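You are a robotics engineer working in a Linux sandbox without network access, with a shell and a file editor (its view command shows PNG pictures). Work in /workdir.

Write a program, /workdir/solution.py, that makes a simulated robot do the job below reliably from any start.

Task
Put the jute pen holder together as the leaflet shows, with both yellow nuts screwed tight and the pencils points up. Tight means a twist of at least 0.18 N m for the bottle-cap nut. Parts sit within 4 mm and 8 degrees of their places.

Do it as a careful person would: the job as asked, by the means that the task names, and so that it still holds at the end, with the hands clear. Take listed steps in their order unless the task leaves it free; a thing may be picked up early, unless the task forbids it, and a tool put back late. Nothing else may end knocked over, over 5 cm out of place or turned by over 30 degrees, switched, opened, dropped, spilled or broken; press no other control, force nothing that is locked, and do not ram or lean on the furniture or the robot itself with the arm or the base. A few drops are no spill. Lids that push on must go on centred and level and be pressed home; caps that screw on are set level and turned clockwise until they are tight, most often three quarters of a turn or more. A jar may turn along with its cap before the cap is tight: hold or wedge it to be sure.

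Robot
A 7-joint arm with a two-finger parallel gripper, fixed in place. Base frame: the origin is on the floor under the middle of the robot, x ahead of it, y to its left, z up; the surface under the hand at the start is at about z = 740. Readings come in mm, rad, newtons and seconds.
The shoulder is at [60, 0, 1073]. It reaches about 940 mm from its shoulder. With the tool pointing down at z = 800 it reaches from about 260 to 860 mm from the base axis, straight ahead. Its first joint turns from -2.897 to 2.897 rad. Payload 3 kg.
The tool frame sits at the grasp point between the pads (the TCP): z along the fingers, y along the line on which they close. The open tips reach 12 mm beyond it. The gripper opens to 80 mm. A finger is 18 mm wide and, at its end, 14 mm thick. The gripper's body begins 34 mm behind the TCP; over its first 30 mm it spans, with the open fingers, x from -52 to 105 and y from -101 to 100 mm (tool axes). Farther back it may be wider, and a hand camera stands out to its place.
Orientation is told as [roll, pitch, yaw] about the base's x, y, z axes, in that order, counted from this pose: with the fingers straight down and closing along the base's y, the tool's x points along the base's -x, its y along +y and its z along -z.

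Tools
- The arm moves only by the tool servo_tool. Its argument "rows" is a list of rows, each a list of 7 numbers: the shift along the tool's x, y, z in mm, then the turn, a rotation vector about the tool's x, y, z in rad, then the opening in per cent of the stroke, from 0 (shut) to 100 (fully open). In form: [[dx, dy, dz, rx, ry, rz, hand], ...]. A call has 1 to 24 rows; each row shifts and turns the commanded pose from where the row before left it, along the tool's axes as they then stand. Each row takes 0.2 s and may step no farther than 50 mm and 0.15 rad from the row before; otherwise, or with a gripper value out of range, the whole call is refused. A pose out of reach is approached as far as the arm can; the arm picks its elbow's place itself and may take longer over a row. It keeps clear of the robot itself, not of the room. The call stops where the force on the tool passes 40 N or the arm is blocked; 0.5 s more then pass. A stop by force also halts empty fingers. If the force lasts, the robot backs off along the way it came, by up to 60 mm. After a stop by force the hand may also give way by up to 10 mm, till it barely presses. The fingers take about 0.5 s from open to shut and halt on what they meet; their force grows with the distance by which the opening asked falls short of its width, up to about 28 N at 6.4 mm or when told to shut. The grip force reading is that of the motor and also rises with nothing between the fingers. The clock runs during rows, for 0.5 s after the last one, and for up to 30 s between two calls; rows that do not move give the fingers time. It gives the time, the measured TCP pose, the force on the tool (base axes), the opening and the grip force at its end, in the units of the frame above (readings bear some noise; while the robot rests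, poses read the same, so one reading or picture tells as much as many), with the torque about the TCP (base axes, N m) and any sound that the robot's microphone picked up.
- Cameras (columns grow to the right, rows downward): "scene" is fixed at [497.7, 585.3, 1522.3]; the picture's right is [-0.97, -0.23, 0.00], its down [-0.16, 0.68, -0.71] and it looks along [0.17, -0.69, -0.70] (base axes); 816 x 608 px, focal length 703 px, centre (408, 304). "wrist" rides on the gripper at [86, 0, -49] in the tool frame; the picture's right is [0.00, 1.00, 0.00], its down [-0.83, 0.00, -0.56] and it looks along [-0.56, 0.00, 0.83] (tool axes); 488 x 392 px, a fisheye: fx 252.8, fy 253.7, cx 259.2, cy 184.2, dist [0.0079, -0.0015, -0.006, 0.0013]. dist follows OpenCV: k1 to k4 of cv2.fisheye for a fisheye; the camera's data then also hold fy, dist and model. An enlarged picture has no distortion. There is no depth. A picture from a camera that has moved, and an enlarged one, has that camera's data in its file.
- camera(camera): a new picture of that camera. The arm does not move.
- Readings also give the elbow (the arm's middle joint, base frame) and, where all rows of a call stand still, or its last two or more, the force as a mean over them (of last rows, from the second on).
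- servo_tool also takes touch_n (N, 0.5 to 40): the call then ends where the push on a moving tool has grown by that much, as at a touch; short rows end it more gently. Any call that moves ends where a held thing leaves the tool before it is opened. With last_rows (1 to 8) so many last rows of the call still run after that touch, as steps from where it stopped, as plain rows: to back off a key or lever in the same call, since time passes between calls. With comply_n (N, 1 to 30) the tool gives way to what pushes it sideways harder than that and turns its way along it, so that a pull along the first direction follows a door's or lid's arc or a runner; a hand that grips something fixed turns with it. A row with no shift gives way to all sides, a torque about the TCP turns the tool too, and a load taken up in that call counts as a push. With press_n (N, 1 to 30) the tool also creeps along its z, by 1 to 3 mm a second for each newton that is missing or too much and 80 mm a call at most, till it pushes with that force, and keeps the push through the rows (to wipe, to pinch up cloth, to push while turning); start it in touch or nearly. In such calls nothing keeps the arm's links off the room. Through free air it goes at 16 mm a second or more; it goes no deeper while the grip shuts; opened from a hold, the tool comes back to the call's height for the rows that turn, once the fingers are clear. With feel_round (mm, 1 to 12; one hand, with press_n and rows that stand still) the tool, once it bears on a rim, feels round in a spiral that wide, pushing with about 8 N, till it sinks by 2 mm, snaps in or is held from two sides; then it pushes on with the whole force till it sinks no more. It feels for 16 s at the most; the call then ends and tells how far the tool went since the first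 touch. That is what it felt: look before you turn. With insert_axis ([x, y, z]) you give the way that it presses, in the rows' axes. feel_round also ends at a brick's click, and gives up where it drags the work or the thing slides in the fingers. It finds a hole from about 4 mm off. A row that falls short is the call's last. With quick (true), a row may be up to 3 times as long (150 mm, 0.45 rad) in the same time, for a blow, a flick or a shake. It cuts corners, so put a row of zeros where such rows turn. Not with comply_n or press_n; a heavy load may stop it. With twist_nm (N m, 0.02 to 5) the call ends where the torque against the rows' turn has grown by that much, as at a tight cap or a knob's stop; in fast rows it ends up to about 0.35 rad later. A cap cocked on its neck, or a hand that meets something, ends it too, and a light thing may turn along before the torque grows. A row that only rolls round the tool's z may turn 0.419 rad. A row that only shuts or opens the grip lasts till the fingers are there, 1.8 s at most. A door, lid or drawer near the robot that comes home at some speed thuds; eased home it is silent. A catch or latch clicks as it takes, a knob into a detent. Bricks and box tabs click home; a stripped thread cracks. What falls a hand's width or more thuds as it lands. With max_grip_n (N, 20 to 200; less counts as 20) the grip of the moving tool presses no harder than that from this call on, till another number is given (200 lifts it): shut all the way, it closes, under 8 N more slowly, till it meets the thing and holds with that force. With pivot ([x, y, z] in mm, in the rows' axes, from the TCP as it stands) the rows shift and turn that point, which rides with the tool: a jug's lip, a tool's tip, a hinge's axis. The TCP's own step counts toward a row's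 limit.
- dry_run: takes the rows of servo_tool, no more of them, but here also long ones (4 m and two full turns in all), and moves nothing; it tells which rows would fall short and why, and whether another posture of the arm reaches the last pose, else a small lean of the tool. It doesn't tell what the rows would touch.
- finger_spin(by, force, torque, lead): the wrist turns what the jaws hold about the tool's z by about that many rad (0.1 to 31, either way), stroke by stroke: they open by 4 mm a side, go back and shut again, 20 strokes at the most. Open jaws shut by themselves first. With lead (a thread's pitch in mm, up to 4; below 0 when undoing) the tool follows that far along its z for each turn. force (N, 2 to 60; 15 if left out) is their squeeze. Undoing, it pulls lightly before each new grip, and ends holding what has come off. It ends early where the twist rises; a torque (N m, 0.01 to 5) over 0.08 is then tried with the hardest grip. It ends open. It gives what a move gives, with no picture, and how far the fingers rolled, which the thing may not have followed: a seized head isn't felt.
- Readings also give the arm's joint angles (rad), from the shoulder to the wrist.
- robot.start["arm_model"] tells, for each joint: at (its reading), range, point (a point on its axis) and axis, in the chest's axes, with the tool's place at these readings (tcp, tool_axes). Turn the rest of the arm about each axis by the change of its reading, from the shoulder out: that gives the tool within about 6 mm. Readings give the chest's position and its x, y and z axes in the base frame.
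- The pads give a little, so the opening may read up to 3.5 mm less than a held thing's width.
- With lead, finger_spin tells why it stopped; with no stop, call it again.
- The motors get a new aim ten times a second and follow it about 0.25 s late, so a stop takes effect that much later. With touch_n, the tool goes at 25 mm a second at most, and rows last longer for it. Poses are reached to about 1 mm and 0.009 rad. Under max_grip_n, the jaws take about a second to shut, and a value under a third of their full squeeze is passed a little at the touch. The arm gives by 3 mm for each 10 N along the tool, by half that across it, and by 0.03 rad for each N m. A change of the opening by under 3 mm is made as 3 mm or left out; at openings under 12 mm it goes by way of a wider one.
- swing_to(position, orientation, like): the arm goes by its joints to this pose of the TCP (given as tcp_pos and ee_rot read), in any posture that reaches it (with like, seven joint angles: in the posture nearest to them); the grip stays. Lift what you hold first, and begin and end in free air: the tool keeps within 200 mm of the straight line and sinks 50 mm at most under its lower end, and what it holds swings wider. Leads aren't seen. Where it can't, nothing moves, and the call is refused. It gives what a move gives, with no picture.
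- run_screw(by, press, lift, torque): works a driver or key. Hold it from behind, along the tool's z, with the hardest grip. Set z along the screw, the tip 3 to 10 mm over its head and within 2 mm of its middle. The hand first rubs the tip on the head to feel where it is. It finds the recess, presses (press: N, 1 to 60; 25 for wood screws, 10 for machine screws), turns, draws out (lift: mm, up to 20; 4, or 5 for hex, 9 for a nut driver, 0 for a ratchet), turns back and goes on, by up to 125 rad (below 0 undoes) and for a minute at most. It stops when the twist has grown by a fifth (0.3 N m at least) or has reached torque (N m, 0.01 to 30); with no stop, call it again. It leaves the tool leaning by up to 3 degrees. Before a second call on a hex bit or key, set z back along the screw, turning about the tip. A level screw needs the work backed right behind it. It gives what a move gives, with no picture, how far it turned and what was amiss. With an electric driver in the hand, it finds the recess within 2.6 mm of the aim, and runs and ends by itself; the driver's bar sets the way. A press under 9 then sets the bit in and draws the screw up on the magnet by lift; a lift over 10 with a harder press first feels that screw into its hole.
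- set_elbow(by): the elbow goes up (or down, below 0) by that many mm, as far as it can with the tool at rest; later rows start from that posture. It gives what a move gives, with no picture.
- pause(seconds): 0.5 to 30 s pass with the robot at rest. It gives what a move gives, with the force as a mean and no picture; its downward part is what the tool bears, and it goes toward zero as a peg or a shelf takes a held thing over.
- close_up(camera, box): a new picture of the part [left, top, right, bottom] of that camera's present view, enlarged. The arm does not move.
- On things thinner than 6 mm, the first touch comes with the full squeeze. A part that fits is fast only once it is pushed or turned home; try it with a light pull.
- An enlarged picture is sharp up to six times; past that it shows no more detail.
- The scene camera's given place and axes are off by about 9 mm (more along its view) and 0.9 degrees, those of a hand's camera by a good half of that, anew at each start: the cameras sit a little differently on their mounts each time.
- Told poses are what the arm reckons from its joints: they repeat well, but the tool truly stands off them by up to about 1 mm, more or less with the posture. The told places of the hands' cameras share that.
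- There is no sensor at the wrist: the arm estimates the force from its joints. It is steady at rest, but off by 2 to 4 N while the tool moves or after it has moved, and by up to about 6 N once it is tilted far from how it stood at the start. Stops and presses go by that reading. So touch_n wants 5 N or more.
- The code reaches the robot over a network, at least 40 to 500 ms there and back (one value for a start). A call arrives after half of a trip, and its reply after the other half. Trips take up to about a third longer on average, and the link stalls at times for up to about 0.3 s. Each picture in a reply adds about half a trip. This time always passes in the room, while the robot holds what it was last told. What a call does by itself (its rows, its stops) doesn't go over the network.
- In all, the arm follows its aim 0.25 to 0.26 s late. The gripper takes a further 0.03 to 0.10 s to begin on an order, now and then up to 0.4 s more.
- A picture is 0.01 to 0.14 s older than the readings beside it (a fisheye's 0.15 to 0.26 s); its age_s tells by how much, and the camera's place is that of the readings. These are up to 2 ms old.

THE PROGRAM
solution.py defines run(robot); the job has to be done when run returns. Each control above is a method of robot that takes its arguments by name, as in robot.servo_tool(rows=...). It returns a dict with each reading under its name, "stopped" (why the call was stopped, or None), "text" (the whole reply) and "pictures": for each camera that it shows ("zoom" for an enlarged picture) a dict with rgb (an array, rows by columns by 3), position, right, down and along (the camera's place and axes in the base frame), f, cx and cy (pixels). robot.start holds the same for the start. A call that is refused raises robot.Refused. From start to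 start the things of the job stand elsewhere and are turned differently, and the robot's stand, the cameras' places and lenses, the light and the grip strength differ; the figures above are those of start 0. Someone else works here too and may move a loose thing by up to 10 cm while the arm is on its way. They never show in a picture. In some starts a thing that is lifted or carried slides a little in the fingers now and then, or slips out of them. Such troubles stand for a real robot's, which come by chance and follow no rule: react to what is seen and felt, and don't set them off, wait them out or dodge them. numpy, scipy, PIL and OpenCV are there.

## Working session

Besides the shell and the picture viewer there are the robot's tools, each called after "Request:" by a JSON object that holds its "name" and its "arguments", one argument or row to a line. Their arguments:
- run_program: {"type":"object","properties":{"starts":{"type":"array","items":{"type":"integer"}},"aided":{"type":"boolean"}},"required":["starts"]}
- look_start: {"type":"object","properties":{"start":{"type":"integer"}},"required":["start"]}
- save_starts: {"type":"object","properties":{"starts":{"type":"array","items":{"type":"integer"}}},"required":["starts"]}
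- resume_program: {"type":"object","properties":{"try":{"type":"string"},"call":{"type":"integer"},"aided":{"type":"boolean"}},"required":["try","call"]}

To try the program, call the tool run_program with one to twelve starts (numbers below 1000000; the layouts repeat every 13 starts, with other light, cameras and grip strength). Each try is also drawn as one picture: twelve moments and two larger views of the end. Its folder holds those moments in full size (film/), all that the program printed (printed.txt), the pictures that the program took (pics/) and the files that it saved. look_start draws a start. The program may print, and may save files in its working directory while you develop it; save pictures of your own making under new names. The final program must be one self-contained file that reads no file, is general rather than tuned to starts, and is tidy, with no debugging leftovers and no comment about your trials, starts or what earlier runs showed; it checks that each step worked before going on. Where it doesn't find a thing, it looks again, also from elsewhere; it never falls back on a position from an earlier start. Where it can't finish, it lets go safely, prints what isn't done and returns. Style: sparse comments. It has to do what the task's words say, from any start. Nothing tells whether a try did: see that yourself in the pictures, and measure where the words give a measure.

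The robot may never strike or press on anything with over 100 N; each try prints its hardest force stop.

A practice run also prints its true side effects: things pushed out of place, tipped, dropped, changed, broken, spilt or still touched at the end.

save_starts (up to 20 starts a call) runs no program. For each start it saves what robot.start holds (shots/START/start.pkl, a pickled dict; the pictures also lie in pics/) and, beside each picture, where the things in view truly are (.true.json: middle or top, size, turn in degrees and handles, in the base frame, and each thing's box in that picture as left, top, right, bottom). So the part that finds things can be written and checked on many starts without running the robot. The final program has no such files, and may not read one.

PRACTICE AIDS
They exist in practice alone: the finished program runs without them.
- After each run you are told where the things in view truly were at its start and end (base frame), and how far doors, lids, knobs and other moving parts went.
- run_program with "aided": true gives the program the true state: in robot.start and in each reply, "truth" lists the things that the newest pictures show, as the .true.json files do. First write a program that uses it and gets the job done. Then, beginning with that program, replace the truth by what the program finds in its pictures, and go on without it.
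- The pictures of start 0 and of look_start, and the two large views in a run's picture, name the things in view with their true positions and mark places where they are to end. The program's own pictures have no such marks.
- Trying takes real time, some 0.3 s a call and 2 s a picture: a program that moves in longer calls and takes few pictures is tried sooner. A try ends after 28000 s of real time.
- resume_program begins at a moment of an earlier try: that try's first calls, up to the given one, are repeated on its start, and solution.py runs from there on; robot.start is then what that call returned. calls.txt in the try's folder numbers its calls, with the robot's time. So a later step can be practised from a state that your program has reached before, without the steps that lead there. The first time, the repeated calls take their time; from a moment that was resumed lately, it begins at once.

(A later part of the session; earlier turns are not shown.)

```bash
cd /workdir && cat src/z_dev.py build.sh replay.py dev.py ims.py sub.py; ls runs | tail -12
```

```text
# ================================================================ DEV HOOKS
import pickle as _pk, base64 as _b64, traceback as _tb, time as _time, zlib as _zl, os as _os
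np.set_printoptions(precision=2, suppress=True, linewidth=200)
_LOG = []; _S = dict(calls=0, clock=0.0, job=None, n=0)
def _log(*a):
    _LOG.append(f"[{_S['calls']:4d} {_S['clock']:6.1f}] " + " ".join(str(x) for x in a))
    with open("log.txt", "a") as f: f.write(_LOG[-1] + "\n")
class _Robot:
    def __init__(s, r): s._r = r; s.start = r.start; s.Refused = r.Refused
    def __getattr__(s, name):
        if name.startswith("__"): raise AttributeError(name)
        def call(**k):
            _S["calls"] += 1
            try: rep = getattr(s._r, name)(**k)
            except s._r.Refused as e:
                _log("REFUSED", name, str(e)[:200]); raise
            _S["clock"] = rep.get("clock", _S["clock"]); _S["last"] = rep
            if rep.get("stopped") and "as was asked" not in rep["stopped"] and "torque grew" not in rep["stopped"]: _log("  stopped:", rep["stopped"][:150], "F", rep.get("force"), "T", rep.get("torque"))
            for line in rep.get("text", "").split("\n"):
                if "sound" in line.lower() or "heard" in line.lower(): _log("  SOUND", line[:150])
            return rep
        return call
def _draw(view, thing, others, tag):
    im = np.ascontiguousarray(np.clip(view.rgb, 0, 255).astype(np.uint8)[..., ::-1]) if not hasattr(view, "_im") else view._im
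    o = Outline(view, view.camera, thing, [view.hand, *others], 1.5)
    if len(o.uv):
        o.scan(1.0, 14); o.match(np.zeros(len(o.uv)), 0.4)
        for uv, w, of, s in zip(o.uv, o.weight, o.offset, o.scale):
            ok = w > 0.12 and abs(of / s) < np.hypot(.4, .8 / s)
            cv2.circle(im, (int(round(uv[0] * 16)), int(round(uv[1] * 16))), 18, (255, 80, 0) if ok else (255, 0, 255), -1, cv2.LINE_AA, 4)
    view._im = im; view._k = getattr(view, "_k", 0) + 1
    cv2.putText(im, tag, (4, 14 * view._k), 0, .45, (0, 0, 0), 3); cv2.putText(im, tag, (4, 14 * view._k), 0, .45, (255, 255, 255), 1)
    cv2.imwrite(f"f{view._call:04d}.jpg", im)
_match = match
def match(thing, views, frame, sigma, others, *a, **k):
    t = _time.process_time(); seen, share = _match(thing, views, frame, sigma, others, *a, **k)
    if len(views) == 1:
        d = frame.inv() * seen.pose * thing.pose.inv() * frame
        _log(f"    fit {thing.kind:14s} sh {share:.2f} d", d.p, "deg", np.degrees(rotvec(d.R)).round(1), f"{_time.process_time() - t:.1f}s")
        for t in _S.get("last", {}).get("truth") or []:
            c = seen.pose(np.array(_MID[thing.kind])) if thing.kind in _MID else None
            if c is not None and np.linalg.norm(c - t["centre"]) < 14 and thing.kind.split()[-1] in t["name"]: _log("        truth err", c - t["centre"], "tilt", t["tilt"], "mine", round(np.degrees(seen.pose.lean), 1))
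        _draw(views[0], seen, others, f"{views[0]._call} {thing.kind} {share:.2f}")
        _FITS.append((views[0]._call, thing.kind, (thing.pose.p, thing.pose.R), (frame.p, frame.R), sigma, [(o.kind, o.pose.p, o.pose.R) for o in others], a, k))
    return seen, share
_MID = {k: (0, 0, h / 2) for k, h in {"base": 66, "tall can": 117, "short can": 70, "reel": 34, "yoke": 5, "nut": 15, "red bangle": 12, "green bangle": 12, "orange divider": 56, "blue divider": 56, "red pencil": 135, "yellow pencil": 135, "blue pencil": 135}.items()}
_FITS = []; _VIEWS = {}
_wrist = Eyes.wrist
def _w(self, picture):
    v = _wrist(self, picture); v._call = _S["calls"]
    _VIEWS[v._call] = dict(jpg=cv2.imencode(".png", np.asarray(picture["rgb"])[..., :3])[1].tobytes(), pic={k: x for k, x in picture.items() if k != "rgb"}, tool=(v.tool.p, v.tool.R), width=v.width, corr=self.correction.copy(), gains=self.gains.copy())
    return v
Eyes.wrist = _w
def _hook(cls, name, after=None, before=None):
    f = getattr(cls, name)
    def g(self, *a, **k):
        if before: before(self, *a, **k)
        r = f(self, *a, **k)
        if after: after(self, r, *a, **k)
        return r
    setattr(cls, name, g)
def _hd(job, p): return round(np.degrees(wrap(np.arctan2(-p.R[0, 1], p.R[1, 1]) - job.world.base.pose.yaw)))
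def _save(job, tag):
    rob = job.arm.robot; rd = job.arm.reading
    job.arm.robot = job.eyes.robot = None; job.arm.reading = {k: v for k, v in rd.items() if k not in ("pictures", "truth")}
    st = dict(arm={k: v for k, v in job.arm.__dict__.items()}, eyes={k: v for k, v in job.eyes.__dict__.items() if k not in ("arm", "lens")},
              world=job.world.__dict__, held=(job.mover.held, 0), scout={k: v for k, v in job.scout.__dict__.items() if k not in ("arm", "eyes", "mover", "world")}, left=len(job.left), own={k: v for k, v in job.__dict__.items() if k not in ("arm", "eyes", "world", "mover", "scout", "left")},
              lens={k: v for k, v in job.eyes.lens.__dict__.items() if k != "rgb"})
    _pk.dump(_plain(st), open(f"state{_S['calls']:04d}.pkl", "wb"))
    job.arm.robot = job.eyes.robot = rob; job.arm.reading = rd
    _log("STATE", tag)
def _plain(o):
    if isinstance(o, Thing): return ("@T", o.kind, _plain(o.pose), None if o.kind in SHAPES else _plain(o.solids))
    if isinstance(o, (Pose, Solid, Kinematics, Grasp)): return ("@O", type(o).__name__, _plain({k: v for k, v in o.__dict__.items() if k != "cloud"}))
    if isinstance(o, dict): return {k: _plain(v) for k, v in o.items()}
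    if isinstance(o, (list, tuple)): return type(o)(_plain(v) for v in o)
    return o
def _rich(o):
    if isinstance(o, tuple) and o and isinstance(o[0], str) and o[0] == "@T": return Thing(o[1], SHAPES[o[1]] if o[3] is None else _rich(o[3]), _rich(o[2]))
    if isinstance(o, tuple) and o and isinstance(o[0], str) and o[0] == "@O":
        x = object.__new__(globals()[o[1]]); x.__dict__.update(_rich(o[2])); return x
    if isinstance(o, dict): return {k: _rich(v) for k, v in o.items()}
    if isinstance(o, (list, tuple)): return type(o)(_rich(v) for v in o)
    return o
def _restore(robot, blob):
    st = _rich(_pk.loads(blob)); job = object.__new__(Job)
    job.arm = object.__new__(Arm); job.arm.__dict__.update(st["arm"]); job.arm.robot = robot
    job.eyes = object.__new__(Eyes); job.eyes.__dict__.update(st["eyes"]); job.eyes.robot = robot; job.eyes.arm = job.arm
    job.eyes.lens = object.__new__(View); job.eyes.lens.__dict__.update(st["lens"]); job.eyes.lens.rgb = np.zeros((392, 488, 3))
    job.world = World(740); job.world.__dict__.update(st["world"])
    job.mover = Mover(job.arm, job.eyes, job.world); job.mover.held, _ = st["held"]
    job.scout = Scout(job.arm, job.eyes, job.mover, job.world); job.scout.__dict__.update(st["scout"])
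    job.left = leaflet()[18 - st["left"]:]; job.__dict__.update(st["own"])
    return job
def _stock(self, r, *a, **k):
    F = self.frame.inv()
    _log("stock table", round(self.world.table, 2), "clutter", len(self.world.clutter), "wall", self.world.walls[0].solids[0].pose.p[0], "corr", self.eyes.correction * [1, 1, 1, 1e3, 1e3, 1e3])
    _log("   ", "; ".join(f"{t.kind} {middle(t)[:2].round(1)}" for t in [self.world.base] + self.world.loose))
_hook(Scout, "take_stock", _stock)
_hook(Job, "do", before=lambda self, step: (_log("=== STEP", step, step.seat.p), self.surveyed and _save(self, step.kind)))
_hook(Scout, "survey", lambda self, r: (setattr(_S["job"], "surveyed", True), _save(_S["job"], "surveyed")))
def _chosen(self, r, things, step):
    th, g, p, direct = r
    _log(f"  plan{'' if direct else ' STOPOVER'} c{g.cost:.1f}+{p.cost:.1f} w{g.width} at", g.pose((0, 0, 3)).round(), f"tilt {np.degrees(np.arcsin(-g.pose.R[2, 0])):.0f} pick hd {_hd(self, p.pose)} roll {np.degrees(p.pose.R[2, 1]):.0f} op {p.opening} rm {p.room:.1f} slack {self.arm.kin.slack(p.pose):.0f}")
_hook(Job, "choose", _chosen)
_hook(Job, "place", before=lambda self, step, p: _log(f"  put seat {step.seat.p} c{p.cost:.1f} hd {_hd(self, p.pose)} op {p.opening} rm {p.room:.1f} lift {p.lift}"))
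_hook(Job, "hover", before=lambda self, th, p: p.stroke and _log(f"  strokes c{p.cost:.1f} hd {_hd(self, p.pose)} tilt {np.degrees(np.arcsin(-p.pose.R[2, 0])):.0f} op {p.opening} rm {p.room:.1f} stroke {np.degrees(p.stroke):.0f}"))
_hook(Job, "take", lambda self, r, *a: _log("  taken width", self.arm.width))
_hook(Job, "sideways", lambda self, r, *a: r.any() and _log("  sideways", r))
_hook(Job, "sight", lambda self, r, step, gate, **k: _log(f"  sight {gate} foot {self.foot():.1f} offset", r))
_hook(Job, "pass_gate", lambda self, r, *a: _log(f"  passed foot {self.foot():.1f}"))
_hook(Job, "lower", lambda self, r, *a: _log(f"  lowered foot {self.foot():.1f}", "F", self.arm.reading["force"]))
_hook(Job, "trace", lambda self, r, *a: _log("  traced", r))
_hook(Job, "tighten", lambda self, r, step: _log("  tight after", round(np.degrees(step.turned))))
_hook(Scout, "search", before=lambda self, *a: _log("  SEARCH", *a))
_hook(Scout, "candidates", lambda self, r, chart, kind, *a: _S["job"].surveyed and _log("    candidates", kind, [(round(m, 2), middle(t).round().tolist()) for m, t in r[:5]]))
def _moved(self, r, *poses, **k):
    e = self.pose.p - poses[-1].p
    if "touch_n" in k or "twist_nm" in k or np.linalg.norm(e) > 2.2: _log("      move", "ok" if r else "STOP", "err", e, "mrad", (rotvec(self.pose.R @ poses[-1].R.T) * 1e3).round(), "F", self.reading["force"], "touch" if "touch_n" in k else f"T {self.reading['torque']}" if "twist_nm" in k else "")
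_hook(Arm, "move", _moved)
_hook(Arm, "grip", lambda self, r, *a: _S["job"].left and not _S["job"].left[0].screw and _log("      grip", a, "->", self.width, self.reading["grasp_force"], "F", self.reading["force"]))
_si = Setback.__init__
def _sb(self, *a): _si(self, *a); _log("!!! SETBACK", *a)
_hook(Job, "recover", before=lambda self: isinstance(_sys.exc_info()[1], Setback) or _log("!!! SETBACK (error)", _tb.format_exc()[-900:]))
import sys as _sys
Setback.__init__ = _sb
_RESUME = None
def _experiment(job): job.assemble(); job.stand_back()
def run(robot):
    robot = _Robot(robot)
    try:
        if _RESUME:
            _S["calls"] = _RESUME[0]; job = _restore(robot, _zl.decompress(_b64.b64decode(_RESUME[1])))
        else: job = Job(robot)
        _S["job"] = job; _experiment(job)
    except BaseException:
        _log(_tb.format_exc()[-1200:]); print(_tb.format_exc()[-400:])
    _pk.dump((_VIEWS, _FITS), open("fits.pkl", "wb"))
    print("calls", _S["calls"], "clock", _S["clock"], "left", len(job.left), "setbacks", len([l for l in _LOG if "SETBACK" in l]))
#!/bin/bash
# build.sh [state.pkl|-] [experiment.py]
cd /workdir; cat src/[a-x]_*.py src/z_dev.py > solution.py
if [ -n "$1" ] && [ "$1" != "-" ]; then python - "$1" >> solution.py <<'P'
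import sys,base64,zlib,re
print('_RESUME=(%d,%r)'%(int(re.findall(r'state(\d+)',sys.argv[1])[0]),base64.b64encode(zlib.compress(open(sys.argv[1],'rb').read())).decode()))
P
fi
[ -n "$2" ] && cat "$2" >> solution.py
python -c "import ast;ast.parse(open('/workdir/solution.py').read())" && echo built
exec(open('/workdir/dev.py').read())
import time,re
_z=open('/workdir/src/z_dev.py').read()
exec(_z[_z.index('def _rich'):_z.index('def _stock')]); import pickle as _pk
def rundir(tag): return sorted(glob.glob('/workdir/runs/'+tag+'*'))[-1]
def load_run(tag):
    V,F=pickle.load(open(rundir(tag)+'/fits.pkl','rb')); return V,F
def view_of(d,corr=None,gains=None):
    pic=dict(d['pic']); pic['rgb']=cv2.imdecode(np.frombuffer(d['jpg'],np.uint8),1)
    v=View(pic); v.rgb*=d['gains'] if gains is None else gains; v.tool=Pose(*d['tool']); v.width=d['width']; v.hand=Thing('hand',HAND+fingers(v.width),v.tool)
    v.camera=v.told.nudged(d['corr'] if corr is None else corr)
    if v.dist is not None: v.clear=v.uncovered([v.hand])
    return v
def job_of(tag,call=None):
    fs=sorted(glob.glob(rundir(tag)+'/state*.pkl'))
    f=fs[0] if call is None else [f for f in fs if int(f[-8:-4])<=call][-1]
    return _restore(None,open(f,'rb').read())
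def wides(tag):
    V,F=load_run(tag); job=job_of(tag)
    return job,[view_of(V[k],job.eyes.correction,job.eyes.gains) for k in sorted(V) if 0<k<40 and V[k]['pic'].get('model')=='fisheye']
import pickle, sys, glob, json
sys.path.insert(0,'/workdir')
from mont import mont
for f in sorted(glob.glob('/workdir/src/[a-x]_*.py')): exec(compile(open(f).read(),f,'exec'))
def bgr(v): return np.ascontiguousarray(np.clip(v.rgb if hasattr(v,'rgb') else v,0,255).astype(np.uint8)[...,::-1])
def start(s): return pickle.load(open(f'/workdir/shots/{s}/start.pkl','rb'))
def mount_of(st): return reading_pose(st).inv()*View(st['pictures']['wrist']).told
np.set_printoptions(precision=3,suppress=True,linewidth=170)
def draw(view,camera,thing,others=(),im=None,step=2.0):
    im=bgr(view) if im is None else im
    o=Outline(view,camera,thing,others,step)
    if len(o.uv):
        o.scan(1.0,14); o.match(np.zeros(len(o.uv)),0.4)
        for uv,w,of,s in zip(o.uv,o.weight,o.offset,o.scale):
            ok=w>0.12 and abs(of/s)<np.hypot(.4,.8/s)
            cv2.circle(im,(int(round(uv[0]*16)),int(round(uv[1]*16))),20,(255,80,0) if ok else (255,0,255),-1,cv2.LINE_AA,4)
    return im
from scipy.optimize import least_squares
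def shapes(sol): return [s for solid in sol if solid.paint for s in (solid,*solid.holes)]
def dimfit(items,p0,sig,reaches=(3,1.5,1,0.7),step=1.5):
    """items: (view, f(p)->(camera,thing,others))"""
    keys=[k for k in p0 if sig.get(k,sig.get('*',0))>0]; p=dict(p0); S=np.array([sig.get(k,sig.get('*')) for k in keys]); x0=np.array([p0[k] for k in keys],float); x=x0.copy()
    def P(x): return {**p0,**dict(zip(keys,x))}
    for reach in reaches:
        J=[];r=[];w=[]
        for v,f in items:
            c,t,oth=f(P(x)); o=Outline(v,c,t,oth,step)
            if not len(o.uv): continue
            o.scan(reach,14); o.match(np.zeros(len(o.uv)),reach*.5)
            sh=shapes(t.solids); U=np.zeros_like(o.points)
            for i,s in enumerate(sh): m=o.shape==i; U[m]=s.pose.inv()(o.points[m])/s.half
            cols=[]
            for d in np.eye(len(x))*1e-4:
                c2,t2,_=f(P(x+d)); Q=np.zeros_like(U)
                for i,s in enumerate(shapes(t2.solids)): m=o.shape==i; Q[m]=s.pose(U[m]*s.half)
                cols.append(((v.project(t2.pose(Q),c2)-o.uv)*o.normal).sum(1)/1e-4/o.scale)
            J.append(np.column_stack(cols)); r.append(o.offset/o.scale); w.append(o.weight)
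        J=np.vstack(J); r=np.concatenate(r); w=np.concatenate(w); d=np.zeros(len(x))
        for n in (reach*.6,reach*.4,reach*.3,reach*.3,reach*.3):
            e=r-J@d; W=w/(1+(e/n)**2)**2/(2*n)**2
            d=np.linalg.solve((J.T*W)@J+np.diag(S**-2.),J.T@(W*r)-(x-x0)/S**2)
        x=x+d; e=r-J@d
    print('n',len(r),'med err',np.median(np.abs(e[w>.12])),'inl',np.mean((w>.12)&(np.abs(e)<.4)))
    return P(x)
def show(p): print({k:round(float(v),4 if abs(v)<.1 else 2) for k,v in p.items()})
import sys,glob,cv2
sys.path.insert(0,'/workdir')
from mont import mont
d=glob.glob('/workdir/runs/'+sys.argv[1]+'*')[-1]; n=int(sys.argv[2]); k=float(sys.argv[3])
fs=[]
for a in sys.argv[4:]:
    if '-' in a:
        lo,hi=map(int,a.split('-')); fs+=[f for f in sorted(glob.glob(d+'/f[0-9]*.jpg')) if lo<=int(f[-8:-4])<=hi]
    elif a[0]=='p': fs+=glob.glob(d+f'/pics/{int(a[1:]):03d}_*.png')
    else: fs.append(d+f'/f{int(a):04d}.jpg')
mont([cv2.resize(cv2.imread(f),(488,488)) for f in fs],'/workdir/v/a.png',n,k)
def sub(p,a,b,n=1):
    p='/workdir/src/'+p; s=open(p).read(); assert s.count(a)>=1,(p,a); assert n!=1 or s.count(a)==1,('many',p,a); open(p,'w').write(s.replace(a,b))
008_start25
009_start1
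010_start1
011_start1
012_start1
013_start1
014_start1
015_start1
016_start1
017_start0
017_start1
017_start4
```

```bash
cd /workdir && wc -l runs/017_start0/log.txt runs/017_start4/log.txt && grep -v "^\[.*\]       move ok" runs/017_start0/log.txt | cut -c1-170 | awk 'NR>20' | grep -v "STATE\|truth err" | head -230
```

```text
  801 runs/017_start0/log.txt
  413 runs/017_start4/log.txt
 1214 total
[  57  115.6]     fit yellow pencil  sh 0.94 d [1.72 1.68 0.24] deg [ 0. -0.  0.] 0.1s
[  57  115.6]     fit yellow pencil  sh 0.57 d [-5.37 -5.84  0.12] deg [-0.   0.   0.2] 0.1s
[  57  115.6]     fit blue pencil    sh 0.87 d [-1.06 -0.39  0.06] deg [ 0. -0.  0.] 0.1s
[  57  115.6]     fit blue pencil    sh 0.87 d [8.69 9.65 0.05] deg [ 0. -0.  0.] 0.1s
[  57  115.6]     fit blue pencil    sh 0.72 d [0.34 1.02 0.01] deg [-0.  0. -0.] 0.1s
[  57  115.6]     fit blue pencil    sh 0.95 d [-9.38 -9.    0.02] deg [ 0. -0.  0.] 0.1s
[  57  115.6]     fit blue pencil    sh 0.95 d [0.36 1.05 0.02] deg [ 0. -0.  0.] 0.1s
[  57  115.6]     fit blue pencil    sh 0.57 d [-0.99 -0.35 -0.  ] deg [ 0. -0. -0.] 0.1s
[  61  122.7]     fit orange divider sh 0.76 d [-1.89  0.97  0.22] deg [ 0.  -0.   0.1] 0.1s
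[  61  122.7]     fit blue divider   sh 0.97 d [-0.85  0.35  0.34] deg [ 0.  -0.   1.3] 0.1s
[  61  122.7]   plan c0.3+2.4 w50 at [ 0.  0. 53.] tilt 18 pick hd 146 roll -0 op 64 rm 8.3 slack 9
[  65  129.1]     fit short can      sh 0.98 d [-1.66 -0.11  0.31] deg [ 0. -0. -0.] 0.1s
[  68  137.0]       grip (36,) -> 37.6 7.6 F [-0.4, 2.4, 4.8]
[  70  140.5]   taken width 37.2
[  70  140.5]   put seat [33. 16. 18.] c0.0 hd 130 op 58 rm 21.0 lift 0
[  75  148.3]     fit short can      sh 0.81 d [0.02 0.04 1.66] deg [-0.2  1.1 -0. ] 0.1s
[  75  148.3]     fit base           sh 0.83 d [-1.03  0.61  0.52] deg [ 0.  -0.  -0.2] 0.2s
[  77  151.6]     fit short can      sh 0.96 d [-0.47 -0.02  0.03] deg [-0.1  0.6 -0.1] 0.1s
[  77  151.6]     fit base           sh 0.81 d [-0.14 -0.06  0.38] deg [ 0.1 -0.1 -0. ] 0.3s
[  77  151.6]   sight (30, 'base') foot 44.5 offset [-0.14 -0.06  0.  ]
[  81  158.4]     fit short can      sh 0.82 d [ 0.14 -0.03  0.04] deg [-0.  -0.5 -0. ] 0.1s
[  81  158.4]   passed foot 23.6
[  82  161.3]   lowered foot 18.2 F [0.0, 1.1, 3.5]
[  83  162.8]       grip (58,) -> 58.5 0.1 F [-0.3, 0.9, 1.2]
[  86  166.1]     fit short can      sh 1.00 d [-0.91 -0.23  0.34] deg [ 0.1 -0.1 -0. ] 0.1s
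[  86  166.1]   traced True
[  86  166.1] === STEP fit the tall can [-33.  16.  18.]
[  86  166.1]   plan c0.1+0.0 w50 at [  0.   0. 100.] tilt 10 pick hd 146 roll -0 op 64 rm 25.0 slack 76
[  91  173.5]     fit tall can       sh 0.94 d [-1.54 -0.23  0.26] deg [ 0. -0.  0.] 0.1s
[  94  180.8]       grip (36,) -> 36.5 7.7 F [-0.1, 0.4, 3.0]
[  95  182.1]       grip (64,) -> 63.8 0.0 F [0.3, 1.3, 1.6]
[  95  182.1] !!! SETBACK the grip missed
[  96  185.7] === STEP fit the tall can [-33.  16.  18.]
[  96  185.7]   plan c0.1+0.0 w50 at [  0.   0. 100.] tilt 10 pick hd 146 roll 0 op 64 rm 25.0 slack 77
[  98  187.3]     fit tall can       sh 0.96 d [-0.09 -0.32  0.06] deg [ 0. -0.  0.] 0.1s
[ 101  195.4]       grip (36,) -> 37.2 6.2 F [-0.7, 2.7, 3.4]
[ 103  198.8]   taken width 37.2
[ 103  198.8]   put seat [-33.  16.  18.] c0.0 hd 130 op 58 rm 25.0 lift 0
[ 108  204.9]     fit tall can       sh 0.99 d [-0.77  0.07  0.92] deg [-0.1  0.6  0.1] 0.2s
[ 108  204.9]     fit base           sh 0.84 d [0.42 0.11 0.07] deg [ 0. -0.  0.] 0.2s
[ 110  208.2]     fit tall can       sh 0.96 d [ 0.23 -0.03 -0.11] deg [-0.  -0.2  0.1] 0.1s
[ 110  208.2]     fit base           sh 0.89 d [-0.17 -0.05  0.35] deg [-0.  -0.   0.1] 0.2s
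[ 110  208.2]   sight (30, 'base') foot 44.6 offset [-0.17 -0.05  0.  ]
[ 114  215.0]     fit tall can       sh 0.96 d [ 0.01 -0.   -0.03] deg [ 0.  -0.1  0.1] 0.1s
[ 114  215.0]   passed foot 23.2
[ 115  217.9]   lowered foot 18.0 F [0.4, 1.3, 4.5]
[ 116  219.4]       grip (58,) -> 58.1 0.0 F [0.3, 0.7, 2.4]
[ 119  222.6]     fit tall can       sh 0.99 d [-0.99  0.22  0.4 ] deg [ 0.1 -0.2 -0. ] 0.1s
[ 119  222.6]   traced True
[ 119  222.6] === STEP fit the reel [-105.   16.   18.]
[ 119  222.6]   plan c0.1+0.0 w26 at [ 0.  0. 20.] tilt -10 pick hd 116 roll 0 op 40 rm 11.2 slack 256
[ 123  232.2]     fit reel           sh 0.95 d [-0.61  0.03  0.04] deg [-0. -0. -0.] 0.1s
[ 126  239.4]       grip (12,) -> 27.0 27.6 F [-1.9, 2.0, 2.1]
[ 128  242.9]   taken width 27.0
[ 128  242.9]   put seat [-105.   16.   18.] c2.1 hd 140 op 34 rm 8.5 lift 0
[ 133  250.7]     fit reel           sh 0.92 d [ 0.79  0.05 -0.28] deg [-0.3 -1.6 -0.1] 0.1s
[ 133  250.7]     fit base           sh 0.74 d [-0.67 -0.04  0.3 ] deg [-0. -0. -0.] 0.1s
[ 135  254.0]     fit reel           sh 0.81 d [ 0.35 -0.08 -0.11] deg [0.  0.1 0. ] 0.1s
[ 135  254.0]     fit base           sh 0.94 d [ 0.05 -0.14  0.02] deg [ 0. -0.  0.] 0.1s
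[ 135  254.0]   sight (66, 'base') foot 81.4 offset [ 0.05 -0.14  0.  ]
[ 139  260.7]     fit reel           sh 0.78 d [-0.01 -0.01  0.03] deg [0.1 0.1 0. ] 0.1s
[ 139  260.7]   passed foot 58.5
[ 141  266.4]       move STOP err [-0.41  0.03  2.24] mrad [-2.  2. -0.] F [-0.5, 0.7, 2.4] touch
[ 141  266.4]   lowered foot 19.2 F [-0.5, 0.7, 2.4]
[ 142  267.8]       grip (34,) -> 33.8 0.0 F [0.0, 0.7, 2.3]
[ 145  271.1]     fit reel           sh 0.92 d [-0.4  -0.31  1.08] deg [ 0.  0. -0.] 0.1s
[ 145  271.1]   traced True
[ 145  271.1] === STEP fit the reel [105.  16.  18.]
[ 145  271.1]   plan c0.1+0.0 w26 at [ 0.  0. 20.] tilt 10 pick hd 156 roll -0 op 40 rm 25.0 slack 167
[ 150  282.2]     fit reel           sh 0.83 d [-1.38 -0.47  0.31] deg [ 0. -0. -0.] 0.0s
[ 153  289.4]       grip (12,) -> 26.2 28.4 F [-0.1, 1.3, 2.4]
[ 155  293.1]   taken width 26.2
[ 155  293.1]   put seat [105.  16.  18.] c2.1 hd 130 op 34 rm 8.5 lift 0
[ 160  300.3]     fit reel           sh 0.69 d [ 0.7  -0.   -0.47] deg [ 0.1 -0.4 -0. ] 0.1s
[ 160  300.3]     fit base           sh 0.83 d [ 0.54 -0.59  0.3 ] deg [ 0.  -0.   0.1] 0.2s
[ 162  303.6]     fit reel           sh 0.69 d [ 0.18 -0.02 -0.06] deg [ 0.  -0.2 -0. ] 0.1s
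[ 162  303.6]     fit base           sh 0.72 d [-0.23  0.07  0.04] deg [ 0.  -0.  -0.1] 0.2s
[ 162  303.6]   sight (66, 'base') foot 81.3 offset [-0.23  0.07  0.  ]
[ 166  310.3]     fit reel           sh 0.69 d [-0.06 -0.01  0.03] deg [-0.  -0.1  0. ] 0.1s
[ 166  310.3]   passed foot 58.7
[ 168  316.2]       move STOP err [-0.38 -0.17  1.76] mrad [-5. -2.  1.] F [-0.3, 2.2, 2.6] touch
[ 168  316.2]   lowered foot 18.8 F [-0.3, 2.2, 2.6]
[ 169  317.5]       grip (34,) -> 34.2 0.1 F [0.0, 2.0, 2.1]
[ 172  320.8]     fit reel           sh 0.89 d [-0.27 -0.09  0.97] deg [-0.1 -1.5 -0. ] 0.1s
[ 172  320.8]   traced True
[ 172  320.8] === STEP fit the yoke [ 0. 16. 52.]
[ 172  320.8]   plan c3.2+0.3 w32 at [79.  0.  4.] tilt 8 pick hd -177 roll 5 op 46 rm 4.2 slack 105
[ 177  328.8]     fit yoke           sh 0.82 d [-2.1  -0.13  0.76] deg [ 0. -0. -0.] 0.2s
[ 180  335.7]       grip (18,) -> 31.2 28.0 F [-0.5, 1.7, 2.1]
[ 182  338.9]   taken width 31.2
[ 182  338.9]   put seat [ 0. 16. 52.] c0.3 hd -179 op 40 rm 11.1 lift 0
[ 187  344.8]     fit yoke           sh 0.71 d [-1.19  0.17  0.47] deg [ 0.1 -0.1  0. ] 0.4s
[ 187  344.8]     fit base           sh 0.68 d [0.37 0.08 0.11] deg [ 0. -0. -0.] 0.2s
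[ 189  348.4]     fit yoke           sh 0.72 d [-0.15 -0.01 -0.05] deg [-0.  0. -0.] 0.4s
[ 189  348.4]     fit tall can       sh 0.90 d [0.5  1.21 0.36] deg [-0.  0.  0.] 0.1s
[ 189  348.4]   sight (135, 'tall can') foot 150.1 offset [0.5  1.21 0.  ]
[ 193  355.3]     fit yoke           sh 0.76 d [ 0.06 -0.   -0.07] deg [-0.   0.1 -0. ] 0.3s
[ 193  355.3]   passed foot 128.5
[ 195  358.8]     fit yoke           sh 0.80 d [ 0.2   0.04 -0.13] deg [ 0.1  0.1 -0.1] 0.3s
[ 195  358.8]     fit short can      sh 0.83 d [-0.18  0.38  0.25] deg [ 0.  0. -0.] 0.1s
[ 195  358.8]   sight (88, 'short can') foot 95.0 offset [-0.18  0.38  0.  ]
[ 198  364.1]     fit yoke           sh 0.79 d [ 0.18 -0.04  0.01] deg [-0.2 -0.   0. ] 0.3s
[ 198  364.1]   passed foot 81.0
[ 199  364.1]     fit yoke           sh 0.80 d [-0.2  -0.    0.04] deg [-0.1  0.   0. ] 0.3s
[ 199  364.1]     fit base           sh 0.63 d [-0.32 -0.64 -0.21] deg [ 0.  -0.  -0.1] 0.4s
[ 199  364.1]   sight (66, 'base') foot 81.0 offset [-0.32 -0.64 -0.  ]
[ 203  372.1]     fit yoke           sh 0.67 d [ 0.13 -0.03  0.03] deg [-0. -0. -0.] 0.2s
[ 203  372.1]   passed foot 59.4
[ 204  375.4]   lowered foot 52.8 F [0.8, 2.2, 5.1]
[ 205  376.8]       grip (40,) -> 40.3 0.0 F [-0.1, 2.1, 2.0]
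[ 208  379.9]     fit yoke           sh 0.71 d [-1.17 -1.37  0.75] deg [ 0.5 -0.3  0.2] 0.2s
[ 208  379.9]   traced True
[ 208  379.9] === STEP fit the nut [105.  16.  60.]
[ 208  379.9]   plan c0.0+0.0 w30 at [ 0.  0. 11.] tilt -0 pick hd 146 roll -0 op 44 rm 25.0 slack 348
[ 213  387.9]     fit nut            sh 1.00 d [-1.6   0.4   0.31] deg [ 0.  0. -0.] 0.0s
[ 216  394.5]       grip (16,) -> 28.9 28.0 F [-0.7, 0.7, 2.5]
[ 218  397.8]   taken width 28.9
[ 218  397.8]   put seat [105.  16.  60.] c0.0 hd 120 op 38 rm 5.7 lift 0
[ 220  401.4]     fit nut            sh 0.97 d [ 0.89 -0.02 -0.79] deg [-0.2 -1.2 -0. ] 0.0s
[ 220  401.4]     fit base           sh 0.80 d [-0.44 -0.09 -0.12] deg [ 0. -0.  0.] 0.2s
[ 222  404.7]     fit nut            sh 0.96 d [ 0.43 -0.04 -0.27] deg [ 0.1  0.5 -0. ] 0.0s
[ 222  404.7]     fit base           sh 0.56 d [ 0.36 -0.09  0.26] deg [ 0. -0.  0.] 0.1s
[ 222  404.7]   sight (66, 'base') foot 81.8 offset [ 0.36 -0.09  0.  ]
[ 225  410.2]       move STOP err [ 0.31 -0.5   6.2 ] mrad [ 5. -1.  5.] F [0.6, 1.3, 1.8] touch
[ 227  412.0]     fit nut            sh 0.92 d [ 0.06  0.   -0.06] deg [0.1 0.5 0. ] 0.0s
[ 227  412.0]     fit base           sh 0.55 d [0.25 0.14 0.4 ] deg [ 0. -0. -0.] 0.1s
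[ 227  412.0]   sight (66, 'base') foot 74.8 offset [0.25 0.14 0.  ]
[ 230  417.9]       move STOP err [0.15 0.18 4.76] mrad [-3.  7.  5.] F [0.4, 0.9, 2.3] touch
[ 232  419.7]     fit nut            sh 0.95 d [ 0.03 -0.01 -0.02] deg [ 0.1  0.4 -0. ] 0.0s
[ 232  419.7]     fit base           sh 0.61 d [0.24 0.21 0.33] deg [ 0. -0. -0.] 0.1s
[ 232  419.7]   sight (66, 'base') foot 74.7 offset [0.24 0.21 0.  ]
[ 235  425.4]       move STOP err [-0.16 -0.17  6.28] mrad [-0.  4.  3.] F [0.1, 1.5, 2.0] touch
[ 237  427.2]     fit nut            sh 0.96 d [ 0.    0.01 -0.02] deg [0.  0.4 0. ] 0.0s
[ 237  427.2]     fit base           sh 0.61 d [0.13 0.1  0.33] deg [ 0. -0. -0.] 0.1s
[ 237  427.2]   sight (66, 'base') foot 74.8 offset [0.13 0.1  0.  ]
[ 240  433.2]       move STOP err [-0.57  0.11  0.2 ] mrad [-1. -4.  5.] F [0.3, 2.5, 2.2] touch
[ 242  435.2]     fit nut            sh 0.96 d [-0.16  0.   -0.01] deg [ 0.  -0.4  0. ] 0.0s
[ 242  435.2]     fit base           sh 0.42 d [-0.63  0.55  0.13] deg [0. 0. 0.] 0.1s
[ 242  435.2]   sight (66, 'base') foot 75.3 offset [-0.63  0.55  0.  ]
[ 245  440.9]       move STOP err [0.1  0.37 6.32] mrad [-0. -0. -0.] F [0.3, 2.6, 2.1] touch
[ 247  442.6]     fit nut            sh 0.96 d [ 0.01 -0.   -0.03] deg [ 0.   0.2 -0. ] 0.0s
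[ 247  442.6]     fit base           sh 0.42 d [-0.41  0.42  0.17] deg [0. 0. 0.] 0.1s
[ 247  442.6]   sight (66, 'base') foot 74.7 offset [-0.41  0.42  0.  ]
[ 250  448.2]       move STOP err [0.1  0.13 6.44] mrad [ 0.  3. -0.] F [-0.7, 2.2, 2.3] touch
[ 252  449.9]     fit nut            sh 0.96 d [-0.03  0.    0.01] deg [-0.   0.1  0. ] 0.0s
[ 252  449.9]     fit base           sh 0.46 d [-0.43  0.33  0.11] deg [ 0. -0.  0.] 0.1s
[ 252  449.9]   sight (66, 'base') foot 74.5 offset [-0.43  0.33  0.  ]
[ 255  455.8]       move STOP err [ 0.12 -0.4   6.33] mrad [-7. -0. -1.] F [-0.2, 2.0, 3.1] touch
[ 257  457.5]     fit nut            sh 0.95 d [ 0.    0.   -0.02] deg [-0.   0.2  0. ] 0.0s
[ 257  457.5]     fit base           sh 0.53 d [-0.54  0.49  0.17] deg [ 0. -0.  0.] 0.1s
[ 257  457.5]   sight (66, 'base') foot 74.7 offset [-0.54  0.49  0.  ]
[ 260  463.6]       move STOP err [-0.37  0.18  0.14] mrad [-5. -3.  5.] F [0.9, 1.8, 1.2] touch
[ 262  465.6]     fit nut            sh 0.97 d [ 0.07  0.   -0.04] deg [-0.1 -0.4  0. ] 0.0s
[ 262  465.6]     fit base           sh 0.44 d [-1.37  0.85 -0.33] deg [-0.  0.  0.] 0.1s
[ 262  465.6]   sight (66, 'base') foot 75.7 offset [-1.37  0.85 -0.  ]
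[ 265  471.4]       move STOP err [-0.46  0.09  6.18] mrad [ 4.  2. -4.] F [0.1, 1.7, 2.0] touch
[ 266  473.2] !!! SETBACK the nut does not pass the base
[ 267  476.2] === STEP fit the nut [105.  16.  60.]
[ 267  476.2]   put seat [105.  16.  60.] c0.0 hd 120 op 38 rm 4.4 lift 0
[ 269  477.8]     fit nut            sh 0.95 d [ 0.04 -0.05 -0.08] deg [ 0.1  0.1 -0. ] 0.0s
[ 269  477.8]     fit base           sh 0.74 d [-2.05  0.64 -0.06] deg [ 0. -0. -1.] 0.2s
[ 271  481.0]     fit nut            sh 0.96 d [-0.09  0.03  0.1 ] deg [ 0.  -0.1  0. ] 0.0s
[ 271  481.0]     fit base           sh 0.61 d [0.41 0.1  0.37] deg [ 0. -0. -0.] 0.1s
[ 271  481.0]   sight (66, 'base') foot 80.9 offset [0.41 0.1  0.  ]
[ 274  487.1]       move STOP err [-0.08 -0.62  5.66] mrad [-2. -1.  2.] F [-0.3, 0.7, 3.7] touch
[ 276  488.9]     fit nut            sh 0.97 d [-0.02  0.01  0.  ] deg [-0.1  0.3  0. ] 0.1s
[ 276  488.9]     fit base           sh 0.42 d [ 0.36 -0.37 -0.13] deg [ 0. -0.  0.] 0.1s
[ 276  488.9]   sight (66, 'base') foot 75.2 offset [ 0.36 -0.37 -0.  ]
[ 279  495.2]       move STOP err [-0.34  0.24  0.26] mrad [-1. -6. -6.] F [-0.1, 2.9, 0.7] touch
[ 281  497.1]     fit nut            sh 0.97 d [ 0.18  0.   -0.08] deg [-0.  -0.3  0. ] 0.0s
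[ 281  497.1]     fit base           sh 0.41 d [-0.12  0.37  0.31] deg [ 0. -0. -0.] 0.1s
[ 281  497.1]   sight (66, 'base') foot 74.8 offset [-0.12  0.37  0.  ]
[ 284  503.0]       move STOP err [-0.27  0.29  6.34] mrad [ 1.  0. -7.] F [-0.1, 0.9, 3.7] touch
[ 286  504.7]     fit nut            sh 0.97 d [-0.08  0.01  0.07] deg [ 0. -0.  0.] 0.0s
[ 286  504.7]     fit base           sh 0.52 d [-0.24 -0.01  0.27] deg [ 0. -0.  0.] 0.1s
[ 286  504.7]   sight (66, 'base') foot 74.8 offset [-0.24 -0.01  0.  ]
[ 289  510.9]       move STOP err [-0.    0.1   0.27] mrad [1. 0. 3.] F [-0.4, 1.0, 3.1] touch
[ 291  512.8]     fit nut            sh 0.96 d [ 0.05 -0.01 -0.06] deg [ 0.  -0.5 -0. ] 0.0s
[ 291  512.8]     fit base           sh 0.44 d [-0.51  0.44  0.18] deg [ 0. -0.  0.] 0.1s
[ 291  512.8]   sight (66, 'base') foot 75.1 offset [-0.51  0.44  0.  ]
[ 294  518.3]       move STOP err [ 0.27 -0.17  6.23] mrad [4. 1. 1.] F [-0.8, 0.8, 2.1] touch
[ 296  520.1]     fit nut            sh 0.97 d [-0.07 -0.01  0.03] deg [-0. -0. -0.] 0.0s
[ 296  520.1]     fit base           sh 0.43 d [-0.64  0.18  0.11] deg [-0.  0.  0.] 0.1s
[ 296  520.1]   sight (66, 'base') foot 74.7 offset [-0.64  0.18  0.  ]
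[ 299  525.8]       move STOP err [-0.3  -0.42  6.3 ] mrad [5. 0. 1.] F [0.8, 0.3, 3.0] touch
[ 301  527.5]     fit nut            sh 0.95 d [ 0.06 -0.01 -0.07] deg [-0.   0.2 -0. ] 0.0s
[ 301  527.5]     fit base           sh 0.47 d [-0.3   0.43  0.16] deg [ 0. -0.  0.] 0.1s
[ 301  527.5]   sight (66, 'base') foot 74.9 offset [-0.3   0.43  0.  ]
[ 304  533.0]       move STOP err [-0.33  0.14  6.37] mrad [-4.  2.  1.] F [-0.5, 1.1, 1.5] touch
[ 306  534.7]     fit nut            sh 0.95 d [-0.06  0.01  0.  ] deg [0.  0.1 0. ] 0.0s
[ 306  534.7]     fit base           sh 0.40 d [-0.61  0.43  0.15] deg [0. 0. 0.] 0.1s
[ 306  534.7]   sight (66, 'base') foot 74.4 offset [-0.61  0.43  0.  ]
[ 309  540.9]       move STOP err [-0.28  0.34  0.16] mrad [ -2.   2. -10.] F [1.0, 1.6, 1.9] touch
[ 311  542.8]     fit nut            sh 0.93 d [ 0.11 -0.01 -0.08] deg [ 0.  -0.5 -0. ] 0.0s
[ 311  542.8]     fit base           sh 0.33 d [-1.65  0.51 -0.57] deg [-0.  0.  0.] 0.1s
[ 311  542.8]   sight (66, 'base') foot 75.0 offset [-1.65  0.51 -0.  ]
[ 314  548.6]       move STOP err [0.61 0.08 6.45] mrad [-0.  5.  1.] F [-0.5, 1.1, 2.5] touch
[ 315  550.3] !!! SETBACK the nut does not pass the base
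[ 316  553.3] === STEP fit the nut [105.  16.  60.]
[ 316  553.3]   put seat [105.  16.  60.] c0.0 hd 120 op 38 rm 4.1 lift 0
[ 318  554.8]     fit nut            sh 0.95 d [-0.28  0.04  0.13] deg [-0.2 -0.2  0. ] 0.0s
[ 318  554.8]     fit base           sh 0.74 d [-2.07  0.73 -0.18] deg [ 0. -0. -1.] 0.2s
[ 320  558.1]     fit nut            sh 0.97 d [ 0.13 -0.03 -0.01] deg [ 0.1  0.1 -0. ] 0.0s
[ 320  558.1]     fit base           sh 0.51 d [ 0.37 -0.29  0.19] deg [ 0. -0.  0.] 0.1s
[ 320  558.1]   sight (66, 'base') foot 80.9 offset [ 0.37 -0.29  0.  ]
[ 323  564.1]       move STOP err [ 0.09 -0.16  5.83] mrad [ 2.  0. -1.] F [0.2, 1.5, 2.4] touch
[ 325  565.8]     fit nut            sh 0.94 d [ 0.07  0.01 -0.06] deg [0.  0.1 0. ] 0.0s
[ 325  565.8]     fit base           sh 0.56 d [ 0.35 -0.11  0.31] deg [ 0. -0.  0.] 0.1s
[ 325  565.8]   sight (66, 'base') foot 75.2 offset [ 0.35 -0.11  0.  ]
[ 328  571.5]       move STOP err [-0.2  -0.35  4.4 ] mrad [ 2.  2. -1.] F [0.1, 0.3, 1.6] touch
[ 330  573.3]     fit nut            sh 0.93 d [ 0.04 -0.   -0.03] deg [0.  0.1 0. ] 0.1s
[ 330  573.3]     fit base           sh 0.62 d [ 0.18 -0.04  0.41] deg [ 0. -0. -0.] 0.1s
[ 330  573.3]   sight (66, 'base') foot 75.5 offset [ 0.18 -0.04  0.  ]
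[ 333  578.9]       move STOP err [ 0.45 -0.23  6.43] mrad [ 2.  4. -1.] F [0.0, 1.8, 2.9] touch
[ 335  580.6]     fit nut            sh 0.95 d [-0.01 -0.01 -0.03] deg [ 0.1  0.1 -0. ] 0.1s
[ 335  580.6]     fit base           sh 0.51 d [ 0.34 -0.08  0.39] deg [ 0. -0. -0.] 0.1s
[ 335  580.6]   sight (66, 'base') foot 74.7 offset [ 0.34 -0.08  0.  ]
[ 338  586.9]       move STOP err [-0.36 -0.03  0.26] mrad [-2.  1. -3.] F [0.9, 1.8, 1.1] touch
[ 340  588.8]     fit nut            sh 0.93 d [ 0.05 -0.01 -0.09] deg [-0.1 -0.5 -0. ] 0.0s
[ 340  588.8]     fit base           sh 0.41 d [-0.53 -0.03  0.19] deg [ 0. -0.  0.] 0.1s
[ 340  588.8]   sight (66, 'base') foot 74.8 offset [-0.53 -0.03  0.  ]
[ 343  594.5]       move STOP err [0.06 0.11 6.36] mrad [1. 0. 6.] F [0.2, 1.9, 3.0] touch
[ 345  596.2]     fit nut            sh 0.96 d [-0.08  0.    0.07] deg [ 0.  -0.1  0. ] 0.0s
[ 345  596.2]     fit base           sh 0.41 d [-0.77  0.06  0.16] deg [-0.  0.  0.] 0.1s
[ 345  596.2]   sight (66, 'base') foot 75.0 offset [-0.77  0.06  0.  ]
[ 348  601.9]       move STOP err [-0.09  0.66  6.19] mrad [ 0. -1. -3.] F [0.2, 0.9, 2.6] touch
[ 350  603.6]     fit nut            sh 0.97 d [ 0.02 -0.   -0.06] deg [-0.   0.2 -0. ] 0.0s
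[ 350  603.6]     fit base           sh 0.41 d [-0.53 -0.06  0.25] deg [ 0. -0.  0.] 0.1s
[ 350  603.6]   sight (66, 'base') foot 74.3 offset [-0.53 -0.06  0.  ]
[ 353  609.1]       move STOP err [-0.73 -0.51  6.04] mrad [ 1.  1. -3.] F [0.6, 1.9, 2.5] touch
```

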